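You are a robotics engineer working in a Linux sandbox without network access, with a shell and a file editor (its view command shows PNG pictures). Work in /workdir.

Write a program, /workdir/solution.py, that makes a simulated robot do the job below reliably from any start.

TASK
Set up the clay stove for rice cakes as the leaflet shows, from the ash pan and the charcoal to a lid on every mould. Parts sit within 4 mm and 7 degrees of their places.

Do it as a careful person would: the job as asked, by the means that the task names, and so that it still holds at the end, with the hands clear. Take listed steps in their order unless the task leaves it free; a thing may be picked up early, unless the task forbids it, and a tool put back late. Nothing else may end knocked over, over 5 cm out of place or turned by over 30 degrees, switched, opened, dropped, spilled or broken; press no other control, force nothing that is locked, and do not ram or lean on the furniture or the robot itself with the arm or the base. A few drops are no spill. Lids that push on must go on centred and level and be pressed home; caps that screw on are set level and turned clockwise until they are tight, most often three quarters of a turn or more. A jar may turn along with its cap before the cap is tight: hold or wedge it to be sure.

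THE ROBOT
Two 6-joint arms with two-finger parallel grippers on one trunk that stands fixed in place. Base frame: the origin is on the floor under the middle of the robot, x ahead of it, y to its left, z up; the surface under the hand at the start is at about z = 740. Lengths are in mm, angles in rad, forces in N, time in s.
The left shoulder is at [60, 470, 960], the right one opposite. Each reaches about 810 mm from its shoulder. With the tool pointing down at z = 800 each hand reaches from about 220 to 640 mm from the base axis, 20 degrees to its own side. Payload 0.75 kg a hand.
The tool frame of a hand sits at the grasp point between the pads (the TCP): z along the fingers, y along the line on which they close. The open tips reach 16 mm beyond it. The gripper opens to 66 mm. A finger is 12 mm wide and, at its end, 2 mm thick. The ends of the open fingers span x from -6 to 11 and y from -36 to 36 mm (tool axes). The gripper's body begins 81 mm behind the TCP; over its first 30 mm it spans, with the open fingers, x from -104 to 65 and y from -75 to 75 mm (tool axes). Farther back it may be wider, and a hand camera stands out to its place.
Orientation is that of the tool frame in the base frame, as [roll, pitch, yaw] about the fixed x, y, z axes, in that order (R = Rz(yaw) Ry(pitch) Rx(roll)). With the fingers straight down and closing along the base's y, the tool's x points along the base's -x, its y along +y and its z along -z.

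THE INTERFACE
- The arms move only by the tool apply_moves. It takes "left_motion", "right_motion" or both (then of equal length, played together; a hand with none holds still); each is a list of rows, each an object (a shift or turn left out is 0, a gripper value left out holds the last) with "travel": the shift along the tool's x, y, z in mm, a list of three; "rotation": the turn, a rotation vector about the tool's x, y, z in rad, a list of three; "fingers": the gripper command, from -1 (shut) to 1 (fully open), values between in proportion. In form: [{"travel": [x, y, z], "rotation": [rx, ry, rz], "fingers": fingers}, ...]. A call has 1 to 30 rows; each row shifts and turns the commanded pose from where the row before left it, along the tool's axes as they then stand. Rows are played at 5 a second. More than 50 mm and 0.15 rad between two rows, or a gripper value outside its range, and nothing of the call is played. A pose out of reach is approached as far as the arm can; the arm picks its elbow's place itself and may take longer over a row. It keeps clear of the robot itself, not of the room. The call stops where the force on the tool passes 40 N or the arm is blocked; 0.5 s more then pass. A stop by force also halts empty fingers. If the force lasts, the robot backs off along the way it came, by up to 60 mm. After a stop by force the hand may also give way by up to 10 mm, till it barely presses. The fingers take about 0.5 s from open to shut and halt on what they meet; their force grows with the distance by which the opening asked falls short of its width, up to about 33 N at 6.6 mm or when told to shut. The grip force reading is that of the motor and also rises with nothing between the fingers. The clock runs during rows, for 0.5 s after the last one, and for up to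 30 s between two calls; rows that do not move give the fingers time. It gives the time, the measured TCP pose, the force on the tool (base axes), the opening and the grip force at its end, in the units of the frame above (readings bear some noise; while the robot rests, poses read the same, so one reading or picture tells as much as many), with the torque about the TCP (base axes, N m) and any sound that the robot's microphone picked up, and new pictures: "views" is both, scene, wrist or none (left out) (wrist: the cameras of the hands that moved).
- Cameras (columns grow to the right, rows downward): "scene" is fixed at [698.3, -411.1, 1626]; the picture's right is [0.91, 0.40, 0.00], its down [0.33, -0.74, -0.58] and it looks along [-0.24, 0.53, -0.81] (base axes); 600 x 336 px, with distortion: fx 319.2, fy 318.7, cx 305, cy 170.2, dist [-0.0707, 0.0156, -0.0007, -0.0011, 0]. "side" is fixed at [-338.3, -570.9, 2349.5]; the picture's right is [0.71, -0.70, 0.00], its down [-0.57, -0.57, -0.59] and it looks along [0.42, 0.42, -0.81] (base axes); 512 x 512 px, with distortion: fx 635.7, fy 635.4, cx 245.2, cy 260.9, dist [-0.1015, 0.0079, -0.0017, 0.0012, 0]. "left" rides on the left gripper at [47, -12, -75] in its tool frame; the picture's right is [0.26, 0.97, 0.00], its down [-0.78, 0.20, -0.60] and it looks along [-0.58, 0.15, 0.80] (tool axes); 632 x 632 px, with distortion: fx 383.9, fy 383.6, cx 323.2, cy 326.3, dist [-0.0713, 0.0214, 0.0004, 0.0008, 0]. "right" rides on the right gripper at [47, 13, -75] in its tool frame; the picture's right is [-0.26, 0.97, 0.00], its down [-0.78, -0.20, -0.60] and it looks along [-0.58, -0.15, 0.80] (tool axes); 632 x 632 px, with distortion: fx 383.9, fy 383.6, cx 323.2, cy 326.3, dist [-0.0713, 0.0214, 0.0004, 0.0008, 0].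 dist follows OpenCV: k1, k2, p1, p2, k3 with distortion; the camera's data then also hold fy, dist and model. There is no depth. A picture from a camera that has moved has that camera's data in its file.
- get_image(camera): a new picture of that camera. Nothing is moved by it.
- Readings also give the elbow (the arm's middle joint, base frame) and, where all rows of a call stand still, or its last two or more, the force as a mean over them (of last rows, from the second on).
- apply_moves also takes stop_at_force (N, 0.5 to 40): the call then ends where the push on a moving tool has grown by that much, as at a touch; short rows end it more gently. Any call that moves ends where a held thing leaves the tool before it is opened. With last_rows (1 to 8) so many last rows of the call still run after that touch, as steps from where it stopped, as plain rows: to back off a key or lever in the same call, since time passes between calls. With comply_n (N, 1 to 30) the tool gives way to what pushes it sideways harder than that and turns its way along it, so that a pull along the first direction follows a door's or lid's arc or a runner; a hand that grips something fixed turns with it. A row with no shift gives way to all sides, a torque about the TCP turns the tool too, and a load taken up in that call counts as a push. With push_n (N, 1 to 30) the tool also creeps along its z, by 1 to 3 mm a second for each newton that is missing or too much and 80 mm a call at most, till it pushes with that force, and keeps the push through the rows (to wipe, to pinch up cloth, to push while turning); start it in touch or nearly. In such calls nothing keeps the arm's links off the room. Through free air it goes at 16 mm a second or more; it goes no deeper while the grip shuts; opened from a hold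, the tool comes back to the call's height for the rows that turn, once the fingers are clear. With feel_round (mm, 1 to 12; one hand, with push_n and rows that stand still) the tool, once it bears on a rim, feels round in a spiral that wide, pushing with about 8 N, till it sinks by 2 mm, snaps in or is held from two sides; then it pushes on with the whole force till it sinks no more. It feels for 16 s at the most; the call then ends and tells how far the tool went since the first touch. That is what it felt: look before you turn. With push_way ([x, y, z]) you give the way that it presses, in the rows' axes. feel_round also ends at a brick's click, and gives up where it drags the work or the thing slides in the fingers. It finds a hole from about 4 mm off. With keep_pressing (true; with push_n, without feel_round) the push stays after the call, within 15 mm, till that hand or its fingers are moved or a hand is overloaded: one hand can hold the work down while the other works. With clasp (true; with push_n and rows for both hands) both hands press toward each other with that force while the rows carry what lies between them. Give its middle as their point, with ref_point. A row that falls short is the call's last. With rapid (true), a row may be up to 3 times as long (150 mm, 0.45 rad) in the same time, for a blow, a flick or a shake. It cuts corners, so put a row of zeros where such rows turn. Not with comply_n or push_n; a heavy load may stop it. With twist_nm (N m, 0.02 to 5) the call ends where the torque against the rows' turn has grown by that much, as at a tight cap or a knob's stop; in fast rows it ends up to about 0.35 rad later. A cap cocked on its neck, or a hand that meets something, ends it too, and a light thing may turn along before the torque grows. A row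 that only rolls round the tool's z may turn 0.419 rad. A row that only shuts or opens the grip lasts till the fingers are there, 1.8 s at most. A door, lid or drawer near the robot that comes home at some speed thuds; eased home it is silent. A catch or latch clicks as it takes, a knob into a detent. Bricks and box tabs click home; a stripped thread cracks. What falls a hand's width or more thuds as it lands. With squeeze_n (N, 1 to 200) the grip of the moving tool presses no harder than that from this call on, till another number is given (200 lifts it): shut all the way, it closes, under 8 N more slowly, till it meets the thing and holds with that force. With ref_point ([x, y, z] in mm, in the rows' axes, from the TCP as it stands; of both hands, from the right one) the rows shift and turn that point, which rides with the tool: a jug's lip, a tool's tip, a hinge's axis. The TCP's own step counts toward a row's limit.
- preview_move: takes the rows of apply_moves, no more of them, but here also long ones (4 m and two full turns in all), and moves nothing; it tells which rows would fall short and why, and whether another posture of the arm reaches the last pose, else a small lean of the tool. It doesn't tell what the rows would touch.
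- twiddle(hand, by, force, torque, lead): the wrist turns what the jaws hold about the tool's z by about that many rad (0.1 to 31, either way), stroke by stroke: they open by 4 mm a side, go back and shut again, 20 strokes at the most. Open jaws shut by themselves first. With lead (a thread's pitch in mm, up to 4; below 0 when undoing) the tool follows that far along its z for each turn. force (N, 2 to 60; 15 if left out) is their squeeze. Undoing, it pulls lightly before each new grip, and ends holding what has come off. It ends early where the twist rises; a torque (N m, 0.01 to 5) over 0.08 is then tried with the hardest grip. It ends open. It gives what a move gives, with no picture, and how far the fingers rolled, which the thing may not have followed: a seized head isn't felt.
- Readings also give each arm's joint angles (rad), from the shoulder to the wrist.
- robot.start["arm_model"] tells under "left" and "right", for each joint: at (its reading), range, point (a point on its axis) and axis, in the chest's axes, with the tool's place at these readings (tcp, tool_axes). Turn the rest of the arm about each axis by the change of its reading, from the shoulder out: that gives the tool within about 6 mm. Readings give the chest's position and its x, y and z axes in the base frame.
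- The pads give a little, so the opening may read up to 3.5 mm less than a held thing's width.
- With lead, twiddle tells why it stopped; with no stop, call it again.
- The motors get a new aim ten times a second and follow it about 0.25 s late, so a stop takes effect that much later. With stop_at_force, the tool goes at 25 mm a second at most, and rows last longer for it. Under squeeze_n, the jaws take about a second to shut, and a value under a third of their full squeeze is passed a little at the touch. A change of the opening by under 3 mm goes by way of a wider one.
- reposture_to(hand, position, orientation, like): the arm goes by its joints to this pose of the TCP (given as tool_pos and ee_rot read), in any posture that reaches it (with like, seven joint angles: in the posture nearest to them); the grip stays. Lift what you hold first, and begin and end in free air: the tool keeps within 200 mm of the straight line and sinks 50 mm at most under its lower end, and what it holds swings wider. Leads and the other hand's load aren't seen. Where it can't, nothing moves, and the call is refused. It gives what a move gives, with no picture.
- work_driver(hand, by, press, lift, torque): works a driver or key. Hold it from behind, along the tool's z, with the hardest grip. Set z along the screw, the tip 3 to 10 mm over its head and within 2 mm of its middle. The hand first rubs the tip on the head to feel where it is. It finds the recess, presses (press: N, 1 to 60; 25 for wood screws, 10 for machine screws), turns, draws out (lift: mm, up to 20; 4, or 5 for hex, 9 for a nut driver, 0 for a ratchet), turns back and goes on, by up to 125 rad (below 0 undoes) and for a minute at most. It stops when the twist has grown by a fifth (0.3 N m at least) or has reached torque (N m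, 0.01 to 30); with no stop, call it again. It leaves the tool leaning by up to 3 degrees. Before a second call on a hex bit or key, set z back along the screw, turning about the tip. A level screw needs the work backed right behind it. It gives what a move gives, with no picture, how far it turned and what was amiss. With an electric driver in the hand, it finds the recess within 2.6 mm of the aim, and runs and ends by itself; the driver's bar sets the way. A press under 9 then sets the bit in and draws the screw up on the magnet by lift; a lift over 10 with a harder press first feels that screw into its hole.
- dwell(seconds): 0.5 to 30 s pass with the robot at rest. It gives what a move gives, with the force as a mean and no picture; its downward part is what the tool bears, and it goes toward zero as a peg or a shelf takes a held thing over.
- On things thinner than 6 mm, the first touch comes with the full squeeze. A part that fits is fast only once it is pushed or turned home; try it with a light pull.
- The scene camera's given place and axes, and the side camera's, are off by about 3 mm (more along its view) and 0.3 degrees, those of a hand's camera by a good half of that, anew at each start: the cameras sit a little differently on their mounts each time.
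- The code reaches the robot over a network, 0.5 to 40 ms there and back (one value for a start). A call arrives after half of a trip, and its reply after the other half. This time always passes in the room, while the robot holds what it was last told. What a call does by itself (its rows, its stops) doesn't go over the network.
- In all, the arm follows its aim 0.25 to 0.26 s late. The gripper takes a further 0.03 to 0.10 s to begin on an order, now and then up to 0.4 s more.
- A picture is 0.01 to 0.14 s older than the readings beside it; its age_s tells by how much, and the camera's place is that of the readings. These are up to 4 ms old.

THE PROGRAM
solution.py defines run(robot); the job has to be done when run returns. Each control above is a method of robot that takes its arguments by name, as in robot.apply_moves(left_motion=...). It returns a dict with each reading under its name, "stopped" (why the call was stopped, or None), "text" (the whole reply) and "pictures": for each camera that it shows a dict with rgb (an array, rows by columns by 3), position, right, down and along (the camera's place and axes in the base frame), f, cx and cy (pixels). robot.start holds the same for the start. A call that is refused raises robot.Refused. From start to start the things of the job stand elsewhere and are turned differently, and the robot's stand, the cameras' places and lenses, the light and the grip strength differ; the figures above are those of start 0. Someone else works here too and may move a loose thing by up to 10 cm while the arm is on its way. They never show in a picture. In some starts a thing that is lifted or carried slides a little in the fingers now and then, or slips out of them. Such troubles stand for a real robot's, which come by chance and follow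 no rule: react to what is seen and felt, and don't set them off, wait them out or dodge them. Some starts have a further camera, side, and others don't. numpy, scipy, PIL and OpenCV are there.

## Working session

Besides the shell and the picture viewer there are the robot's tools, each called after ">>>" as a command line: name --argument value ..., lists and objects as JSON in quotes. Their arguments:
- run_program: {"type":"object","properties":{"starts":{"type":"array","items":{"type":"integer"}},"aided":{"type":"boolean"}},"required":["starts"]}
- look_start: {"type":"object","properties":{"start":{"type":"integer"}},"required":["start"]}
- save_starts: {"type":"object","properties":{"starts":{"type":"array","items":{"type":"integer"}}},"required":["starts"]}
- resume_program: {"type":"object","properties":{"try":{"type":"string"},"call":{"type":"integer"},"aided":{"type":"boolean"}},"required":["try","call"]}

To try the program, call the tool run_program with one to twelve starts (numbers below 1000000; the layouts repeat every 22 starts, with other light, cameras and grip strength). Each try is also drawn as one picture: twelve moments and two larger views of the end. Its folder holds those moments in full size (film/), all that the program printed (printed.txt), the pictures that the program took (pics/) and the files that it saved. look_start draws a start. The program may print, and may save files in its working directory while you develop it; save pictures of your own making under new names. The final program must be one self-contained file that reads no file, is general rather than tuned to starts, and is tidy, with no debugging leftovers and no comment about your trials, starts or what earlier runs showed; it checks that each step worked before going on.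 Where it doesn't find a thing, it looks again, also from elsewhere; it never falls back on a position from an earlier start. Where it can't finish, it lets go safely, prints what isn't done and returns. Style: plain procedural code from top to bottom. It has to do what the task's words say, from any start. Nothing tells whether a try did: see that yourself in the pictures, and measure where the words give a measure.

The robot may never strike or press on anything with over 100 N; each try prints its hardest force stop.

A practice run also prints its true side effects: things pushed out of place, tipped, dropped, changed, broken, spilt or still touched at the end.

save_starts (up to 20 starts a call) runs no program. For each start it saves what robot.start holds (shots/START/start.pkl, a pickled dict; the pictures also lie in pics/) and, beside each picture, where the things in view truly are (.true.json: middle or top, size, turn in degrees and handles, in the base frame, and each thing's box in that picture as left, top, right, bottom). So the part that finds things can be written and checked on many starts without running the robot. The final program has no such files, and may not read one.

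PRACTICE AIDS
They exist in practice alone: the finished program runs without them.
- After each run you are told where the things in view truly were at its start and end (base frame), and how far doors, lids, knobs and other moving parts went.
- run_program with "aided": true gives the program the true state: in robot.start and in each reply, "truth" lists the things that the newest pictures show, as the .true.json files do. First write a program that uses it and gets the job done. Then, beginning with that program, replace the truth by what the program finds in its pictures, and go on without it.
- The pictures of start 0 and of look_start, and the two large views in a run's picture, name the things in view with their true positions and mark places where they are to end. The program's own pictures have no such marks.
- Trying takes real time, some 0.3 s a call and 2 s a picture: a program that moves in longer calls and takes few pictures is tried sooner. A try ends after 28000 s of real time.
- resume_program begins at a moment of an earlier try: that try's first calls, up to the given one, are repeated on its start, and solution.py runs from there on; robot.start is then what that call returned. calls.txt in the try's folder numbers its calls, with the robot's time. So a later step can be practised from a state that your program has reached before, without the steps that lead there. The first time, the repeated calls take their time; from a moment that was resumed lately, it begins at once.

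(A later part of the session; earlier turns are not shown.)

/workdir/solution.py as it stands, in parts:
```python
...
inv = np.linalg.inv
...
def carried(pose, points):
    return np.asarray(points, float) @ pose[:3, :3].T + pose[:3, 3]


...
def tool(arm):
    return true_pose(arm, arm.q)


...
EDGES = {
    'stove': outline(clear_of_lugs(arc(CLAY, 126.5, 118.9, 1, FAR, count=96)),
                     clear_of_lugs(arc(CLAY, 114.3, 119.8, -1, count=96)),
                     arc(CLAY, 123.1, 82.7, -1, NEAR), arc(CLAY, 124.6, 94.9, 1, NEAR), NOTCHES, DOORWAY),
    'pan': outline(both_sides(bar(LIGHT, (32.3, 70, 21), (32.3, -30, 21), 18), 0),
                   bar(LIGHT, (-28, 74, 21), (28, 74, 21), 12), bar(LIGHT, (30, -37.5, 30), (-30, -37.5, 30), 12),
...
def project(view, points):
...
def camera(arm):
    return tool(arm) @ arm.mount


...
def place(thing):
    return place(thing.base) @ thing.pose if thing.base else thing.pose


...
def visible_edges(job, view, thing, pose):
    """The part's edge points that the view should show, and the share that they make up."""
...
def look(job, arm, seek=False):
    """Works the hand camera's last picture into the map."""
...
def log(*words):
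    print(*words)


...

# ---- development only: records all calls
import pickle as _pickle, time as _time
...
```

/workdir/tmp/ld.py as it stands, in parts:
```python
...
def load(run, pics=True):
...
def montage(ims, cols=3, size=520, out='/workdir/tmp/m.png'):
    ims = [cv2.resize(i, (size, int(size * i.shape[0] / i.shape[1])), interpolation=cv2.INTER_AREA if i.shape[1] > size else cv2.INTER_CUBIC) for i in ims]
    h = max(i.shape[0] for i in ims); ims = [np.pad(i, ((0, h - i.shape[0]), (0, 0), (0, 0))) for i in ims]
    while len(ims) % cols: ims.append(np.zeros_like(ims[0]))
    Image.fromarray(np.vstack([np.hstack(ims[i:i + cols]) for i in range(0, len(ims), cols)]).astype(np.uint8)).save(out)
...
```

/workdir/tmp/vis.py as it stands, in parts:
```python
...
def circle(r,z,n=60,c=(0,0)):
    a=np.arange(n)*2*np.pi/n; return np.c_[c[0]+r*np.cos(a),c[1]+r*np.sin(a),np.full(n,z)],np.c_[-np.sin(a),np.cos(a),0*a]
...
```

```bash
cd /workdir && ls runs/010_start3 runs/010_start3/pics && cat runs/010_start3/printed.txt && cat tmp/ld.py tmp/off.py tmp/fake.py && cat runs/010_start3/calls.txt | cut -c1-160
```

```text
runs/010_start3:
calls.txt
film
film.png
log.pkl
pics
printed.txt
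solution.py

runs/010_start3/pics:
000_left.json
000_left.png
000_right.json
000_right.png
000_scene.json
000_scene.png
000_side.json
000_side.png
005_left.json
005_left.png
006_left.json
006_left.png
008_left.json
008_left.png
011_right.json
011_right.png
014_left.json
014_left.png
015_left.json
015_left.png
025_left.json
025_left.png
027_left.json
027_left.png
037_left.json
037_left.png
039_left.json
039_left.png
049_left.json
049_left.png
051_left.json
051_left.png
061_left.json
061_left.png
062_left.json
062_left.png
072_left.json
072_left.png
074_left.json
074_left.png
079_left.json
079_left.png
082_left.json
082_left.png
083_left.json
083_left.png
087_left.json
087_left.png
091_left.json
091_left.png
092_left.json
092_left.png
097_left.json
097_left.png
098_left.json
098_left.png
door 3.141592653589793 0.021089194047616527
stove not seen before pinch
drag 50.0 [-6.1 -6.3  0.6] 15.5 [-23.3, 6.4, 2.5]
turned 37.5 shift [-22.  47.   0.] vs guess [-11.2 -14.4  -0.    0.   -0.   -8.5]
stove not seen before pinch
drag 50.0 [2.7 5.8 0.2] 13.9 [15.5, 3.2, -5.1]
turned 37.4 shift [-25.  50.   0.] vs guess [ 21.7   4.7  -0.    0.1  -0.  -10.6]
stove not seen before pinch
drag 50.0 [-6.7 -8.1 -0.4] 16.0 [-19.7, 3.7, 2.3]
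turned 50.2 shift [-22.  53.  -0.] vs guess [-17.9  13.6  -0.   -0.   -0.1   3.2]
stove not seen before pinch
drag 20.0 [3.5 1.4 0.5] 12.9 [21.5, 1.6, -3.1]
turned -2.1 shift [-2. 22.  0.] vs guess [  5.3  -9.3  -0.    0.1  -0.  -21.5]
stove not seen before pinch
drag 20.0 [ 2.9 -0.3  0.1] 12.6 [15.1, -0.9, -6.0]
turned 13.4 shift [-4. 24. -0.] vs guess [  4.9 -10.6  -0.    0.1  -0.   -4.9]
taken pan left [-2.  -0.4  0.6 -0.6  0.6  1.2] 13.2 True
pan [-2.  -0.4  0.6 -0.6  0.6  1.2] []
in [-4.9  5.8 -1.6]
home [-2.9  4.8 -1.8]
taken basket left [ 2.3  0.4  3.3  0.3 -0.8 -0.2] 17.4 True
Traceback (most recent call last):
  File "solution.py", line 1371, in run
    _run(rec)
    ~~~~^^^^^
  File "solution.py", line 1347, in run
    put('basket', lambda: place(stove) @ frame([0, 0, 45]), 12, 1.0)
    ~~~^^^^^^^^^^^^^^^^^^^^^^^^^^^^^^^^^^^^^^^^^^^^^^^^^^^^^^^^^^^^^
  File "solution.py", line 1343, in put
    thing = set_down(job, plan, target, stove, entry, within)
  File "solution.py", line 1162, in set_down
    look_from(job, arm, within_reach(arm, pose_at(entry + 25)))
    ~~~~~~~~~^^^^^^^^^^^^^^^^^^^^^^^^^^^^^^^^^^^^^^^^^^^^^^^^^^
  File "solution.py", line 1074, in look_from
    go(job, arm, pose, picture=True, opening=None if arm.held else OPEN)
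    ~~^^^^^^^^^^^^^^^^^^^^^^^^^^^^^^^^^^^^^^^^^^^^^^^^^^^^^^^^^^^^^^^^^^
  File "solution.py", line 1070, in go
    move(job, arm, route(job, arm, goal), **options)
    ~~~~^^^^^^^^^^^^^^^^^^^^^^^^^^^^^^^^^^^^^^^^^^^^
  File "solution.py", line 1046, in move
    raise Trouble(f'the {arm.name} arm was stopped: {job.reply["stopped"] or "out of reach"}')
<run_path>.Trouble: the left arm was stopped: stopped in row 9 (left hand): the held thing left the tool; the commanded pose is now the measured one
import pickle, glob, os, numpy as np, cv2
from PIL import Image
def load(run, pics=True):
    log = pickle.load(open(f'/workdir/runs/{run}/log.pkl', 'rb'))
    if pics:
        H = {}
        for f in glob.glob(f'/workdir/runs/{run}/pics/*.png'):
            if f.endswith(('left.png', 'right.png', 'scene.png', 'side.png')):
                a = np.array(Image.open(f).convert('RGB')); H[int(a[::7, ::7].astype(np.int64).sum())] = (a, f)
        for _, _, r in log:
            for c, p in r['pictures'].items():
                if p['hash'] in H: p['rgb'], p['file'] = H[p['hash']]
    return log
def montage(ims, cols=3, size=520, out='/workdir/tmp/m.png'):
    ims = [cv2.resize(i, (size, int(size * i.shape[0] / i.shape[1])), interpolation=cv2.INTER_AREA if i.shape[1] > size else cv2.INTER_CUBIC) for i in ims]
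    h = max(i.shape[0] for i in ims); ims = [np.pad(i, ((0, h - i.shape[0]), (0, 0), (0, 0))) for i in ims]
    while len(ims) % cols: ims.append(np.zeros_like(ims[0]))
    Image.fromarray(np.vstack([np.hstack(ims[i:i + cols]) for i in range(0, len(ims), cols)]).astype(np.uint8)).save(out)
def scatter(x, y, c=None, xr=None, yr=None, size=(280, 300), xt=None, title=''):
    w, h = size; im = np.full((h, w, 3), 255, np.uint8); x = np.asarray(x, float); y = np.asarray(y, float)
    xr = xr or (x.min(), x.max()); yr = yr or (y.min(), y.max()); fx = lambda v: int(30 + (v - xr[0]) / (xr[1] - xr[0] + 1e-9) * (w - 40)); fy = lambda v: int(h - 18 - (v - yr[0]) / (yr[1] - yr[0] + 1e-9) * (h - 30))
    for v, l in (xt or [(v, '%.3g' % v) for v in np.linspace(*xr, 5)]): cv2.line(im, (fx(v), 0), (fx(v), h - 16), (220,) * 3); cv2.putText(im, str(l), (fx(v) - 10, h - 4), 0, .35, (0, 0, 0))
    for v in np.linspace(*yr, 5): cv2.line(im, (28, fy(v)), (w, fy(v)), (220,) * 3); cv2.putText(im, '%.2g' % v, (0, fy(v) + 3), 0, .35, (0, 0, 0))
    c = np.zeros(len(x)) if c is None else np.asarray(c, float); col = cv2.applyColorMap((255 * (c - c.min()) / (np.ptp(c) + 1e-9)).astype(np.uint8)[None], cv2.COLORMAP_JET)[0][:, ::-1]
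    for a, b, k in zip(x, y, col): cv2.circle(im, (fx(a), fy(b)), 2, tuple(int(v) for v in k), -1)
    cv2.putText(im, title, (35, 10), 0, .4, (0, 0, 0)); return im
import sys, time; sys.path.insert(0,'/workdir/tmp')
from ld import *
import glob, json
src=''.join(open(f).read() for f in sorted(glob.glob('/workdir/src/p[0-9]*.py')))
open("/workdir/tmp/prog.py","w").write(src); exec(compile(src,"/workdir/tmp/prog.py","exec"))
np.set_printoptions(precision=2,suppress=True,linewidth=190)
KIND={'clay stove':'stove','ash pan':'pan','charcoal basket':'basket','mould plate':'plate','clay mould':'mould','mould lid':'lid'}
def fresh():
    return Record(arms=[new_arm('left'),new_arm('right')],things=[],doubt=np.diag(np.tile(ERROR_SPREAD,2)**2))
def draw(job,view,extra=()):
    im=np.clip(view.rgb,0,255); im=(255*(im/255)**.8); im[view.free==0]=im[view.free==0]*.6+[0,0,70]; im=cv2.resize(im.astype(np.uint8),None,fx=2,fy=2,interpolation=cv2.INTER_CUBIC)
    def pts(px,cols):
        for p,c in zip(px,cols): cv2.circle(im,(int((p[0]*2+.5)*16),int((p[1]*2+.5)*16)),22,c,-1,cv2.LINE_AA,4)
    for t in job.things:
        if t.seen is view: pts(project(view,carried(t.found.pose,t.found.edges[:,:3])),[(0,255,0) if o else (255,0,255) for o in t.found.on_edge])
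        else:
            e,_=visible_edges(job,view,t,place(t))
            if len(e): pts(project(view,carried(inv(camera(view.arm))@place(t),e[:,:3])),[(0,200,255)]*len(e))
    for f in extra: pts(project(view,carried(f.pose,f.edges[:,:3])),[(255,255,0) if o else (255,0,0) for o in f.on_edge])
    return im[::-1,::-1].copy()
def compare(job,truth):
    out=[]
    for t in job.things:
        c=[u for u in truth if KIND.get(u['name'])==t.kind]; p=spot(t)
        u=min(c,key=lambda u:norm(u['centre'][:2]-p[:2])) if c else None
        out.append(f"{t.kind}{np.round(p[:2]).astype(int)}"+(f"e{np.round(p[:2]-u['centre'][:2]).astype(int)}" if u else '')+(f" yaw{wrap(bearing(t.pose[:3,0])-u['yaw']*DEG,np.pi)/DEG:.1f}" if t.kind in('stove','pan','plate') and u else '')+f" s{t.sightings}m{t.misses}")
    return '; '.join(out)
# kinematic dry run with true state instead of pictures
import sys; sys.path.insert(0,'/workdir/tmp')
from off import *
import off, traceback
G=off.__dict__
def truth_of(s):
    T={}
    for f in glob.glob(f'/workdir/shots/{s}/pics/*.true.json')+glob.glob(f'/workdir/shots/{s}/*.true.json'):
        d=json.load(open(f)); d=d if isinstance(d,list) else d.get('things',d)
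        for t in d: T[(t['name'],tuple(t['centre']))]=t
    W=[Record(kind=KIND[t['name']],pose=frame([*t['centre'][:2],TABLE],rot_z(t['yaw']*DEG)),base=None,by=None) for t in T.values() if t['name'] in KIND]
    rng=np.random.default_rng(s)
    for k in ('mould','lid'):
        while sum(w.kind==k for w in W)<7:
            st=[w for w in W if w.kind=='stove'][0].pose[:3,3]; p=np.array([rng.uniform(250,450),st[1]-rng.uniform(100,500),TABLE])
            if all(norm(w.pose[:3,3]-p)>RADIUS[w.kind]+50 for w in W): W.append(Record(kind=k,pose=frame(p),base=None,by=None))
    return W
class Fake:
    class Refused(Exception): pass
    def __init__(s,n):
        s.start=pickle.load(open(f'/workdir/shots/{n}/start.pkl','rb')); s.W=truth_of(n); s.arms={k:new_arm(k) for k in('left','right')}; job=Record(arms=list(s.arms.values())); note(job,s.start)
        s.T={k:read_pose(job,a) for k,a in s.arms.items()}; s.open={k:66. for k in s.T}; s.clock=0; s.calls=0; s.pics=0; s.trail=[]; s.cpu=time.process_time()
    def reply(s):
        r=dict(stopped=None,text='',clock=s.clock,pictures={}); s.calls+=1
        for k,a in s.arms.items():
            q=ideal_joints(a,s.T[k]); r[k+'_joint angles']=np.insert(q*JOINT_SIGNS[k],2,0); r[k+'_opening']=s.open[k]; r[k+'_tool_pos']=s.T[k][:3,3]; r[k+'_ee_rot']=Rotation.from_matrix(s.T[k][:3,:3]).as_euler('xyz'); r[k+'_force']=np.zeros(3)
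        return r
    def reposture_to(s,hand,position,orientation,like): s.T[hand]=frame(position,Rotation.from_euler('xyz',orientation).as_matrix()); s.clock+=.8; return s.reply()
    def apply_moves(s,views='none',**kw):
        s.clock+=.5; s.pics+=views=='wrist'
        for k,a in s.arms.items():
            for w in kw.get(k+'_motion',[]):
                s.T[k]=s.T[k]@nudge(np.r_[w.get('travel',[0,0,0]),w.get('rotation',[0,0,0])]); s.clock+=.2; s.trail.append((k,s.T[k]))
                q=ideal_joints(a,s.T[k])
                if joint_room(q)<-.07: print('   !! joint limit',k,np.round(q,2),np.round(s.T[k][:3,3]))
                for t in s.W:
                    if t.by==k: t.pose=s.T[k]@t.grasp
                if 'fingers' in w:
                    s.open[k]=33*(w['fingers']+1); s.clock+=.4*(len(w)==1); pad=carried(s.T[k],PAD)
                    for t in s.W:
                        if t.by==k:
                            t.by=None
                            if t.kind=='stove': t.pose=frame([*t.pose[:2,3],TABLE],upright(t.pose)[:3,:3])
                        elif s.open[k]<1:
                            p=carried(inv(t.pose),pad)
                            if (abs(norm(p[:2])-120)<4 and abs(p[2]-118)<4) if t.kind=='stove' else min(norm(p-h[0]) for h in hold_ways(t.kind))<5:
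                                if t.kind in('mould','lid','basket'): t.pose=frame(t.pose[:3,3],rot_z(bearing(s.T[k][:3,1])-np.pi/2))
                                t.by=k; t.grasp=inv(s.T[k])@t.pose; s.open[k]=13 if t.kind=='stove' else HOLDS[t.kind].width
        return s.reply()
def fake_look(job,arm,seek=False):
    view=arm.view=Record(arm=arm); W=job.robot.W; C=inv(camera(arm))
    for w in W:
        if w.by: continue
        p=carried(C,w.pose[:3,3]+[0,0,100*(w.kind=='stove')]); vis=p[2]>0 and norm(p)<560 and np.abs(p[:2]/p[2]).max()<.8+RADIUS[w.kind]/p[2]*.5
        if not vis: continue
        c=[t for t in parts(job,w.kind) if norm(spot(t)-w.pose[:3,3])<25]
        if not c and not seek: continue
        t=c[0] if c else remember(job,w.kind,w.pose,np.ones(6))
        t.pose=inv(place(t.base))@w.pose if t.base else w.pose.copy(); t.seen=view; t.sightings+=1; t.misses=0; t.found=Record(support=1,surprise=0)
    if arm.held: arm.held.seen=view; arm.held.found=Record(support=1); arm.grasp=[w for w in W if w.by==arm.name][0].grasp.copy()
    return view
real_view=take_view
G['look']=fake_look; G['match']=lambda view,edges,pose:0.9*(pose[:3,1]@(inv(camera(view.arm))@[w for w in R.W if w.kind=='stove'][0].pose)[:3,1]>0); G['in_sight']=lambda v,e,p:np.ones(len(e),bool)
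G['LAG_GUESS'][:]=0; G['learn_lag']=lambda *a:None
quiet='-v' not in sys.argv
if quiet: G['log']=lambda *w:print('  ',*w) if w[0] in SHOW else None
SHOW=('drag','trouble')
for n in [int(a) for a in sys.argv[1:] if a[0]!='-'] or range(22):
    R=Fake(n); st=[w for w in R.W if w.kind=='stove'][0]; p0=st.pose.copy()
    try: run(R)
    except Exception: print(''.join(traceback.format_exc().splitlines(True)[-5:]))
    print(n,'clock',int(R.clock),'calls',R.calls,'pics',R.pics,'cpu',int(time.process_time()-R.cpu),'stove moved',np.round((st.pose-p0)[:2,3]),'door',int(bearing(-st.pose[:3,1])/DEG),'in',sum(norm((w.pose-st.pose)[:2,3])<100 for w in R.W)-1,flush=True)
    pickle.dump(R.trail,open(f'/workdir/tmp/trail{n}.pkl','wb'))
1 0.8 s reposture_to
2 1.6 s reposture_to
3 5.9 s apply_moves
4 8.4 s apply_moves
5 13.6 s apply_moves
6 17.6 s apply_moves
7 22.4 s apply_moves
8 26.7 s apply_moves
9 31.1 s apply_moves
10 34.0 s apply_moves
11 37.3 s apply_moves
12 38.7 s apply_moves
13 39.9 s apply_moves
14 40.8 s apply_moves
15 44.5 s apply_moves
16 45.2 s apply_moves
17 46.1 s apply_moves
18 47.5 s apply_moves
19 50.3 s apply_moves
20 53.2 s apply_moves
21 54.6 s apply_moves
22 55.7 s apply_moves
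23 56.6 s apply_moves
24 60.4 s apply_moves
25 61.1 s apply_moves
26 62.0 s apply_moves
27 63.4 s apply_moves
28 67.1 s apply_moves
29 70.1 s apply_moves
30 71.6 s apply_moves
31 72.8 s apply_moves
32 73.7 s apply_moves
33 77.4 s apply_moves
34 78.1 s apply_moves
35 79.0 s apply_moves
36 80.4 s apply_moves
37 83.2 s apply_moves
38 86.1 s apply_moves
39 87.5 s apply_moves
40 88.6 s apply_moves
41 89.5 s apply_moves
42 91.4 s apply_moves
43 92.2 s apply_moves
44 94.3 s apply_moves
45 95.7 s apply_moves
46 98.8 s apply_moves
47 101.8 s apply_moves
48 103.2 s apply_moves
49 104.3 s apply_moves
50 105.2 s apply_moves
51 107.2 s apply_moves
52 107.9 s apply_moves
53 108.9 s apply_moves
54 110.2 s apply_moves
55 113.5 s apply_moves
56 118.3 s apply_moves
57 119.9 s apply_moves
58 121.1 s apply_moves
59 122.0 s apply_moves
60 123.5 s apply_moves
61 130.3 s apply_moves
62 132.0 s apply_moves
63 133.4 s apply_moves
64 134.5 s apply_moves
65 135.3 s apply_moves
66 136.1 s apply_moves
67 137.6 s apply_moves
68 139.9 s apply_moves
69 142.0 s apply_moves
70 144.1 s apply_moves
71 149.8 s apply_moves
72 151.2 s apply_moves
73 152.3 s apply_moves
74 153.2 s apply_moves
75 154.8 s apply_moves
76 157.1 s apply_moves
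```

```bash
cd /workdir && cat > tmp/v.py <<'E'
import sys; sys.path.insert(0,'/workdir/tmp')
from ld import *
run=sys.argv[1]; ims=[]
for n in sys.argv[2:]:
    f=(glob.glob(f'/workdir/runs/{run}/pics/{int(n):03d}_left.png')+glob.glob(f'/workdir/runs/{run}/pics/{int(n):03d}_right.png'))[0]
    im=np.array(Image.open(f).convert('RGB'))[::-1,::-1].copy(); cv2.putText(im,n,(10,30),0,1,(255,255,0),2); ims.append(im)
montage(ims,cols=3 if len(ims)>4 else 2,size=520 if len(ims)>4 else 632)
E
python tmp/v.py 010_start3 74 79 82 83 87 91 92 97 98; sed -n 76,110p runs/010_start3/calls.txt | tr '\n' ';'
```

```text
76 157.1 s apply_moves;
```

View /workdir/tmp/m.png

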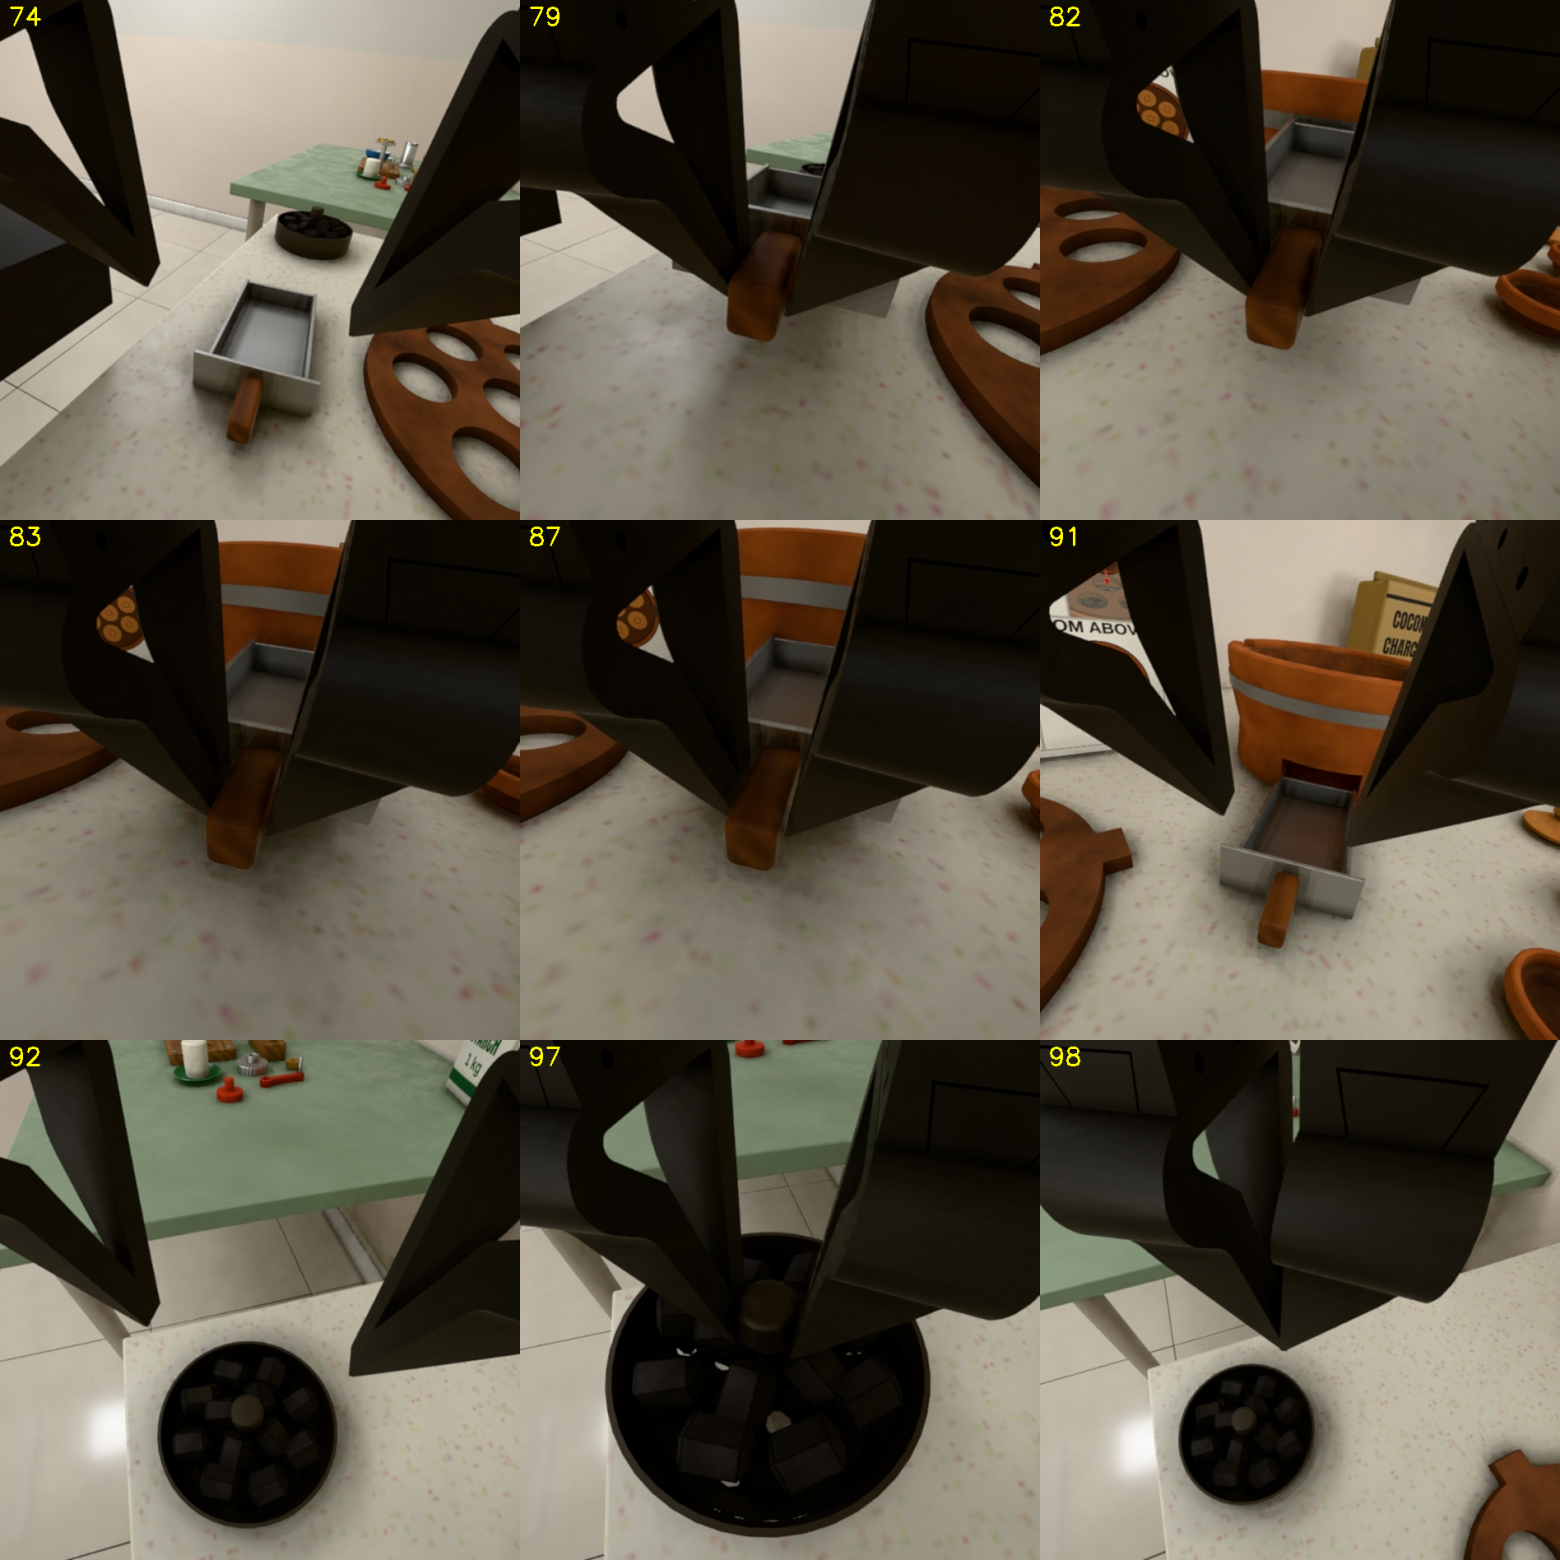

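```bash
cd /workdir && cat > tmp/rp.py <<'E'
# replays a run's log through its own solution.py (or the current sources with -n), drawing overlays for the given calls
import sys; sys.path.insert(0,'/workdir/tmp')
from ld import *
import traceback, types
np.set_printoptions(precision=2,suppress=True,linewidth=190)
class Done(BaseException): pass
def program(run=None):
    src=open(f'/workdir/runs/{run}/solution.py').read().split('# ---- development only')[0] if run else ''.join(open(f).read() for f in sorted(glob.glob('/workdir/src/p[0-9]*.py')))
    path='/workdir/tmp/prog_r.py'; open(path,'w').write(src); P=types.ModuleType('P'); exec(compile(src,path,'exec'),P.__dict__); return P
def draw(P,job,view,zoom=2,gamma=.7):
    im=np.clip(view.rgb,0,255); im=(255*(im/255)**gamma); im[view.free==0]=im[view.free==0]*.85+[0,0,25]; im=cv2.resize(im.astype(np.uint8),None,fx=zoom,fy=zoom,interpolation=cv2.INTER_CUBIC)
    def pts(px,cols):
        for p,c in zip(np.clip(px,-1000,2000),cols): cv2.circle(im,(int((p[0]*zoom+(zoom-1)/2)*16),int((p[1]*zoom+(zoom-1)/2)*16)),26,c,-1,cv2.LINE_AA,4)
    a=view.arm
    for t in job.things+([a.held] if a.held else []):
        if t.seen is view: pts(P.project(view,P.carried(t.found.pose,t.found.edges[:,:3])),[(0,255,0) if o else (255,0,255) for o in t.found.on_edge])
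        elif t is a.held: e=P.EDGES[t.kind]; pts(P.project(view,P.carried(P.inv(a.mount)@a.grasp,e[:,:3])),[(255,255,0)]*len(e))
        else:
            e,_=P.visible_edges(job,view,t,P.place(t))
            if len(e): pts(P.project(view,P.carried(P.inv(P.camera(a))@P.place(t),e[:,:3])),[(0,200,255)]*len(e))
    return im[::-1,::-1].copy()
class Replay:
    class Refused(Exception): pass
    def __init__(s,log,last): s.log=log; s.start=log[0][2]; s.i=0; s.last=last
    def __getattr__(s,name):
        def call(**kw):
            s.i+=1
            if s.i>=len(s.log) or s.i>s.last: raise Done()
            if s.log[s.i][0]!=name: print('call',s.i,'differs',name,s.log[s.i][0]); raise Done()
            return s.log[s.i][2]
        return call
def replay(run,hook=None,last=10**6,new=False,quiet=False,P=None):
    P=P or program(None if new else run); R=Replay(load(run),last); look=P.look
    def hooked(job,arm,*a,**k):
        v=look(job,arm,*a,**k); R.job=job
        if hook: hook(P,R.i,job,v)
        return v
    P.look=hooked
    P.log=(lambda *w:None) if quiet else (lambda *w:print(R.i,*w))
    try: P.run(R)
    except Done: pass
    except Exception: print(''.join(traceback.format_exc().splitlines(True)[-4:]))
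    return P,R
if __name__=='__main__':
    want=[int(a) for a in sys.argv[2:] if a[0]!='-']; ims=[]
    def hook(P,i,job,v):
        if i in want:
            im=draw(P,job,v); cv2.putText(im,str(i),(20,60),0,2,(255,255,0),4); ims.append(im)
            print(i,'tilt',round(np.arccos(-P.tool(v.arm)[2,2])/P.DEG,1),np.round(P.tool(v.arm)[:3,3]),[(t.kind,round(float(t.found.support),2)) for t in job.things+([v.arm.held] if v.arm.held else []) if t.seen is v])
    replay(sys.argv[1],hook,max(want,default=10**6),'-n' in sys.argv,'-v' not in sys.argv)
    if ims: montage(ims,cols=1 if len(ims)==1 else 2 if len(ims)<=4 else 3,size=1100 if len(ims)==1 else 750 if len(ims)<=4 else 520)
E
time python tmp/rp.py 010_start3 74 79 82 87; python - <<'E'
import sys; sys.path.insert(0,'/workdir/tmp')
from ld import *
L=load('010_start3',False)
for i in range(74,len(L)):
    n,k,r=L[i]; print(i,n,round(r['clock'],1),len(k.get('left_motion',[])),r['left_tool_pos'],r['left_force'],r['left_opening'],r['left_grip_force'],r['stopped'], [l for l in r['text'].split('\n') if 'sound' in l or 'heard' in l])
print(L[-1][2]['text'])
E
```

```text
    ~~~~^^^^^^^^^^^^^^^^^^^^^^^^^^^^^^^^^^^^^^^^^^^^
  File "/workdir/tmp/prog_r.py", line 1046, in move
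    raise Trouble(f'the {arm.name} arm was stopped: {job.reply["stopped"] or "out of reach"}')
P.Trouble: the left arm was stopped: stopped in row 9 (left hand): the held thing left the tool; the commanded pose is now the measured one

74 apply_moves 153.2 1 [282.6, 884.2, 795.1] [-1.3, -2.4, 3.7] 17.4 32.8 None []
75 apply_moves 154.8 5 [281.9, 885.7, 831.2] [1.1, 1.6, -10.6] 17.4 33.1 None []
76 apply_moves 157.1 27 [305.9, 866.8, 965.0] [-5.3, -7.9, -1.7] 0.1 24.3 stopped in row 9 (left hand): the held thing left the tool; the commanded pose is now the measured one []
clock: 157.1
left_tool_pos: [305.9, 866.8, 965.0]
left_ee_rot: [-3.136, -0.012, -2.126]
left_force: [-5.3, -7.9, -1.7]
left_wrist_torque: [-0.19, 0.0, -0.01]
left_opening: 0.1
left_grip_force: 24.3
left_joint angles: [-1.019, 0.407, 0.0, 1.323, 0.005, 1.426, -0.005]
left_elbow: [151.5, 612.6, 1210.9]
right_tool_pos: [301.3, -502.0, 1044.4]
right_ee_rot: [-3.035, -0.007, -3.063]
right_force: [1.3, -1.0, -0.1]
right_wrist_torque: [0.0, 0.03, 0.04]
right_opening: 66.1
right_grip_force: 0.1
right_joint angles: [-0.045, -0.387, 0.0, 2.016, -0.106, 1.508, -0.119]
right_elbow: [4.7, -467.4, 1261.5]
left joints allow a turn about the tool's z of: [2.967, -2.967]
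chest position: [0.1, 0.2, 960.0]
chest axes: [[1.0, -0.0001, 0.0], [0.0001, 1.0, 0.0], [0.0, 0.0, 1.0]]
stopped in row 9 (left hand): the held thing left the tool; the commanded pose is now the measured one
real	0m6.825s
user	0m6.708s
sys	0m0.237s
```

View /workdir/tmp/m.png

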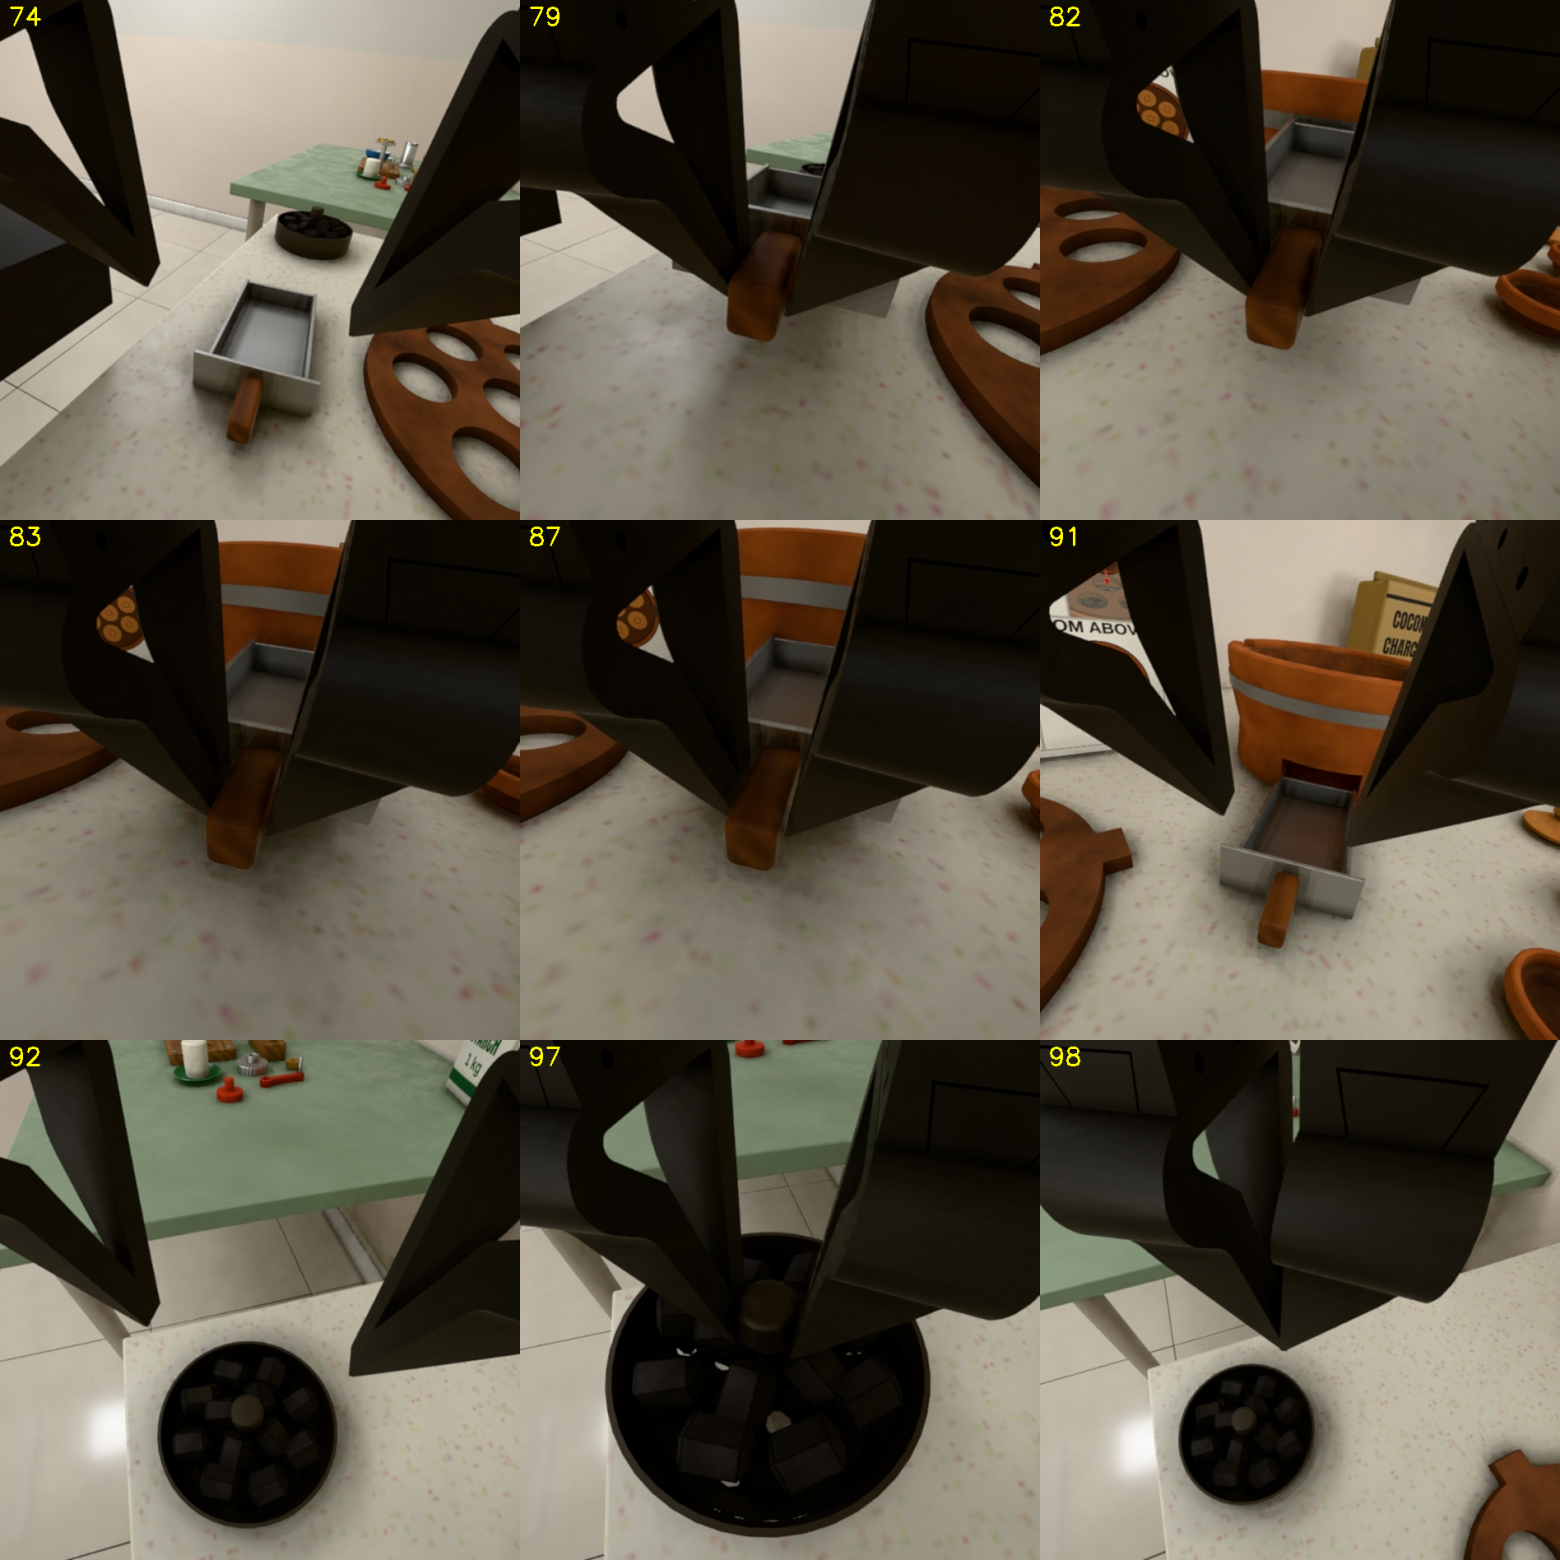

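```bash
cd /workdir && python - <<'E'
s=open('tmp/rp.py').read()
s=s.replace("if hook: hook(P,R.i,job,v)","R.pic=int(os.path.basename(v.lens['file'])[:3])\n        if hook: hook(P,R.pic,job,v)\n        if R.pic>=last: raise Done()")
s=s.replace("R=Replay(load(run),last)","R=Replay(load(run),10**6); R.pic=0").replace("print(R.i,*w)","print(R.i,'p',R.pic,*w)")
open('tmp/rp.py','w').write(s)
E
python tmp/rp.py 010_start3 74 79 82 87; python - <<'E'
import sys; sys.path.insert(0,'/workdir/tmp')
from ld import *
L=load('010_start3',False)
for i in range(56,74):
    n,k,r=L[i]; print(i,round(r['clock'],1),len(k.get('left_motion',[])),r['left_tool_pos'],r['left_force'],r['left_opening'],r['left_grip_force'],r['stopped'], [l for l in r['text'].split('\n') if 'sound' in l or 'heard' in l], bool(r['pictures']))
E
```

```text
74 tilt 28.0 [316. 535. 880.] [('plate', 0.82), ('basket', 0.79), ('pan', 0.95)]
79 tilt 28.2 [310. 583. 799.] [('pan', 0.89)]
82 tilt 28.5 [319. 578. 800.] [('mould', 0.64)]
56 118.3 21 [308.2, 529.4, 883.2] [1.9, -0.9, 4.2] 65.9 0.0 None [] True
57 119.9 5 [303.9, 567.9, 787.1] [2.6, -1.7, 4.5] 40.0 0.1 None [] False
58 121.1 3 [304.5, 577.1, 766.1] [-3.9, -1.7, 4.4] 40.0 0.0 None [] False
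59 122.0 1 [304.6, 577.2, 765.6] [-4.9, -0.5, 5.5] 13.2 32.7 None [] False
60 123.5 5 [303.4, 578.0, 802.0] [4.9, 1.0, -7.6] 13.2 33.2 None [] True
61 130.3 30 [310.8, 565.3, 949.4] [0.5, 0.9, 3.4] 13.2 33.0 None [] False
62 132.0 6 [313.1, 567.4, 803.2] [1.8, 0.8, 4.2] 13.2 33.5 None [] True
63 133.4 4 [313.6, 565.0, 775.6] [-0.2, 1.8, 3.2] 13.2 32.9 None [] True
64 134.5 3 [325.3, 554.2, 775.8] [-5.9, -1.4, 3.6] 13.2 32.5 None [] False
65 135.3 1 [325.2, 553.2, 774.8] [0.3, 4.0, 4.1] 13.2 33.0 None [] False
66 136.1 1 [324.2, 552.3, 774.3] [-1.7, 2.6, 0.4] 13.2 33.2 None [] False
67 137.6 5 [335.0, 542.5, 774.0] [-15.7, 8.4, 3.4] 13.2 33.2 None [] True
68 139.9 9 [397.5, 474.7, 769.8] [-16.8, 9.2, 3.5] 13.2 32.7 None [] False
69 142.0 1 [396.4, 474.9, 769.7] [-1.2, -1.5, -0.8] 24.2 0.1 None [] False
70 144.1 8 [367.8, 503.6, 853.3] [0.4, -0.9, -6.4] 40.2 0.1 None [] True
71 149.8 20 [284.4, 885.0, 898.2] [-4.8, -10.4, -0.6] 65.9 0.1 None [] True
72 151.2 4 [283.6, 885.4, 819.9] [1.8, 1.7, 3.7] 50.0 0.0 None [] False
73 152.3 3 [282.9, 884.4, 796.9] [0.7, 1.3, 3.2] 50.0 0.0 None [] False
```

View /workdir/tmp/m.png

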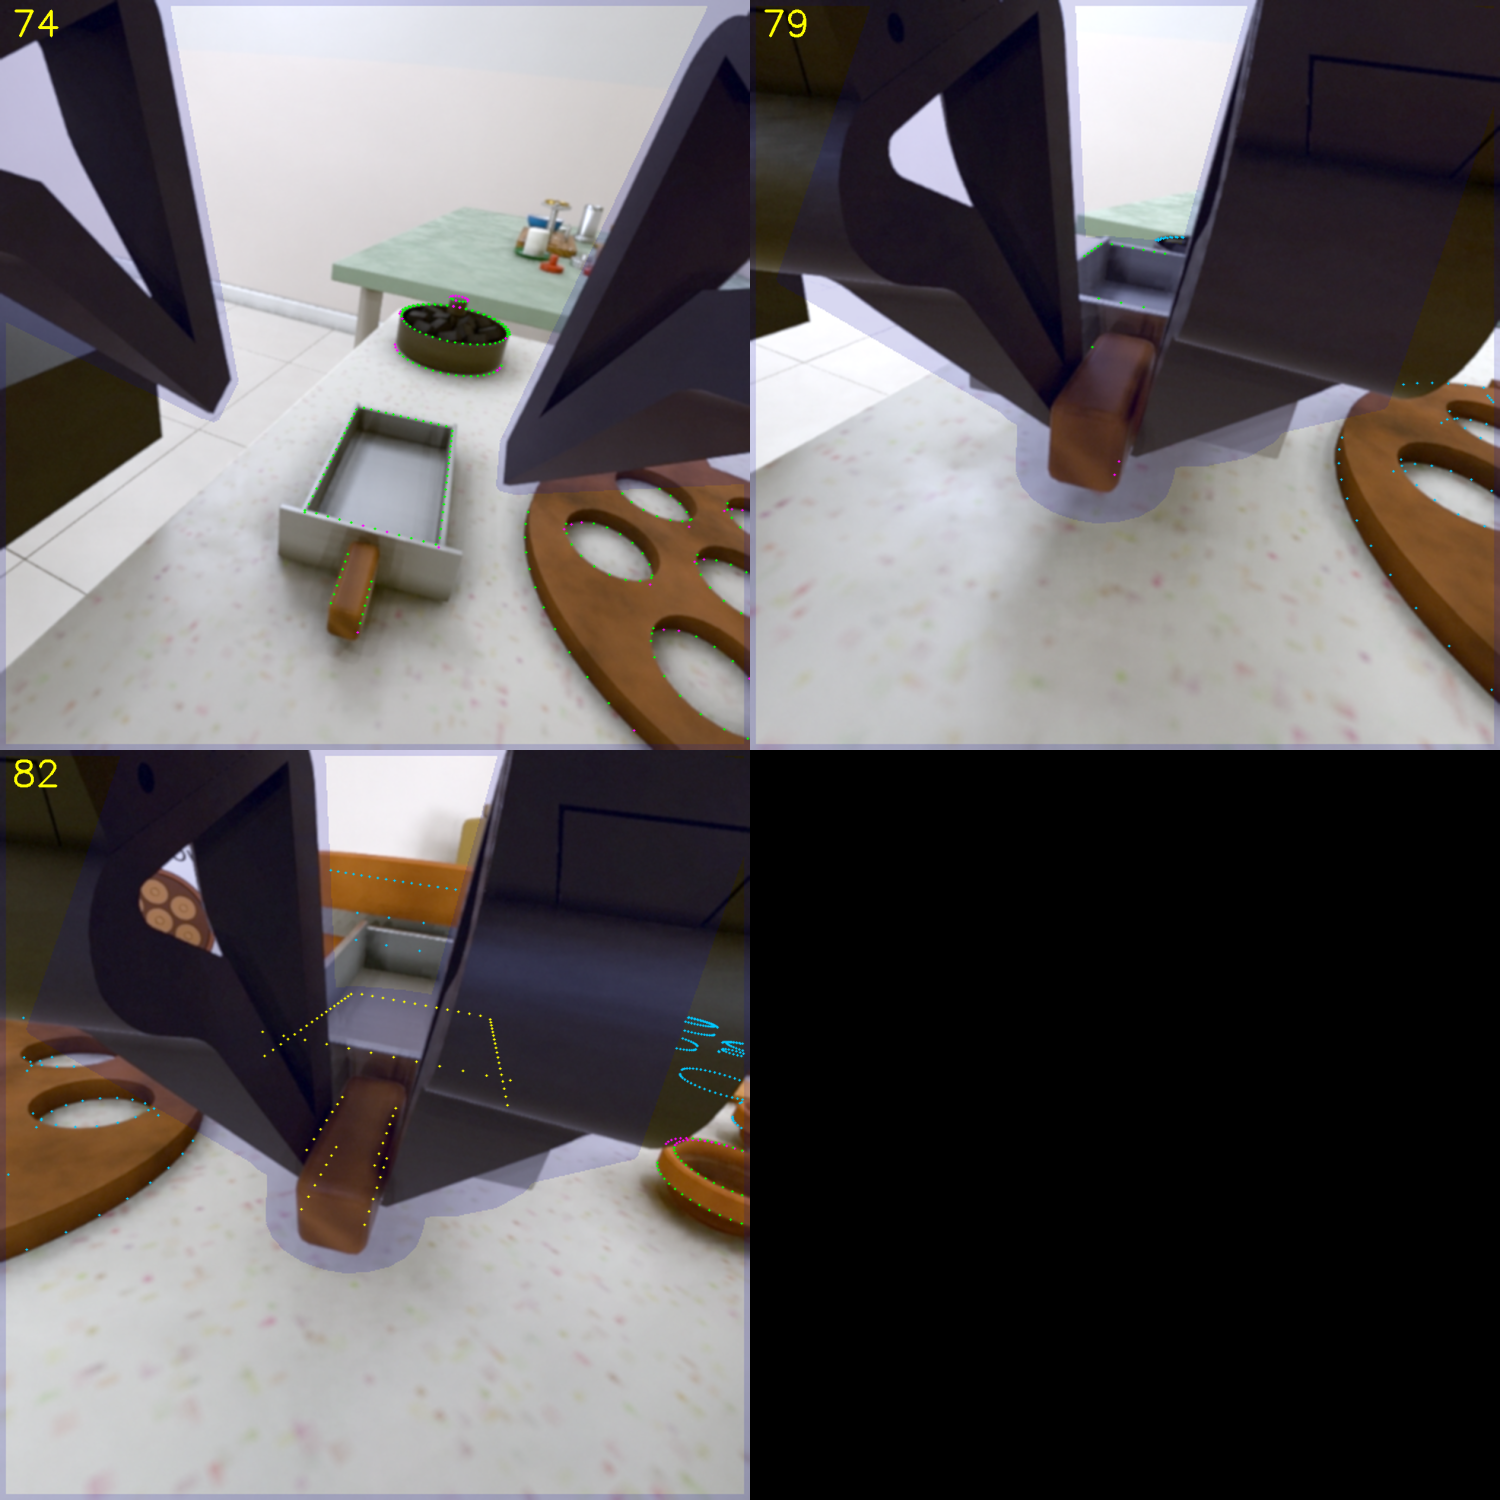

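```bash
cd /workdir && cat > tmp/lay.py <<'E'
import sys; sys.path.insert(0,'/workdir/tmp')
from ld import *
import json
names=set()
for s in range(22):
    T={}
    for f in glob.glob(f'/workdir/shots/{s}/pics/*.true.json')+glob.glob(f'/workdir/shots/{s}/*.true.json'):
        d=json.load(open(f)); d=d if isinstance(d,list) else d.get('things',d)
        for t in d: T[t['name']]=t; names.add(t['name'])
    print(s,'  '.join(f"{k[:9]} {int(T[k]['centre'][0])},{int(T[k]['centre'][1])}"+(f" y{int(T[k]['yaw'])}" if k!='charcoal basket' else '') for k in('clay stove','ash pan','mould plate','charcoal basket') if k in T))
print(names)
ims=[np.array(Image.open(glob.glob(f'/workdir/shots/{s}/pics/*scene.png')[0]).convert('RGB')) for s in (0,1,3,12)]
montage(ims,cols=2,size=700)
E
python tmp/lay.py
```

```text
0 clay stov 486,277 y-85  ash pan 273,493 y-6  mould pla 491,609 y-77  charcoal  261,692
1 clay stov 467,16 y92  ash pan 272,227 y1  mould pla 494,368 y74  charcoal  269,510
2 clay stov 492,214 y-95  ash pan 280,388 y6  mould pla 516,522 y-88  charcoal  299,718
3 clay stov 484,375 y87  ash pan 293,634 y8  mould pla 483,667 y-88  charcoal  279,886
4 clay stov 473,170 y-87  ash pan 292,444 y-1  mould pla 496,447 y-90  charcoal  327,664
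5 clay stov 537,385 y-90  ash pan 359,624 y17  mould pla 562,714 y87  charcoal  366,860
6 clay stov 457,249 y179  ash pan 260,439 y5  mould pla 480,598 y-82  charcoal  274,726
7 clay stov 499,285 y-90  ash pan 260,596 y3  mould pla 472,689 y89  charcoal  279,810
8 clay stov 467,349 y-92  ash pan 261,509 y10  mould pla 486,700 y-106  charcoal  252,721
9 clay stov 490,314 y-87  ash pan 294,614 y2  mould pla 485,600 y-96  charcoal  294,822
10 clay stov 492,320 y-91  ash pan 277,556 y-25  mould pla 488,611 y-91  charcoal  289,733
11 clay stov 466,166 y-86  ash pan 270,444 y11  mould pla 498,471 y-86  charcoal  281,624
12 clay stov 476,307 y-88  ash pan 281,325 y176  mould pla 430,594 y-180  charcoal  337,806
13 clay stov 468,268 y-88  ash pan 289,505 y0  mould pla 481,597 y-86  charcoal  267,712
14 clay stov 455,295 y-90  ash pan 290,570 y-16  mould pla 506,622 y-93  charcoal  281,783
15 clay stov 487,246 y-91  ash pan 286,442 y-167  mould pla 502,583 y-97  charcoal  288,706
16 clay stov 441,281 y-86  ash pan 243,478 y1  mould pla 487,577 y-93  charcoal  284,706
17 clay stov 481,348 y-88  ash pan 272,505 y-12  mould pla 496,688 y89  charcoal  298,726
18 clay stov 554,141 y-90  ash pan 316,418 y-4  mould pla 532,449 y176  charcoal  383,660
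19 clay stov 495,219 y-94  ash pan 317,455 y9  mould pla 504,542 y-91  charcoal  288,648
20 clay stov 474,229 y-86  ash pan 259,434 y-19  mould pla 489,546 y-92  charcoal  279,622
21 clay stov 436,341 y-90  ash pan 239,452 y180  mould pla 480,610 y-90  charcoal  308,822
{'clay mould', 'mould lid', 'mould plate', 'charcoal basket', 'ash pan', 'clay stove'}
```

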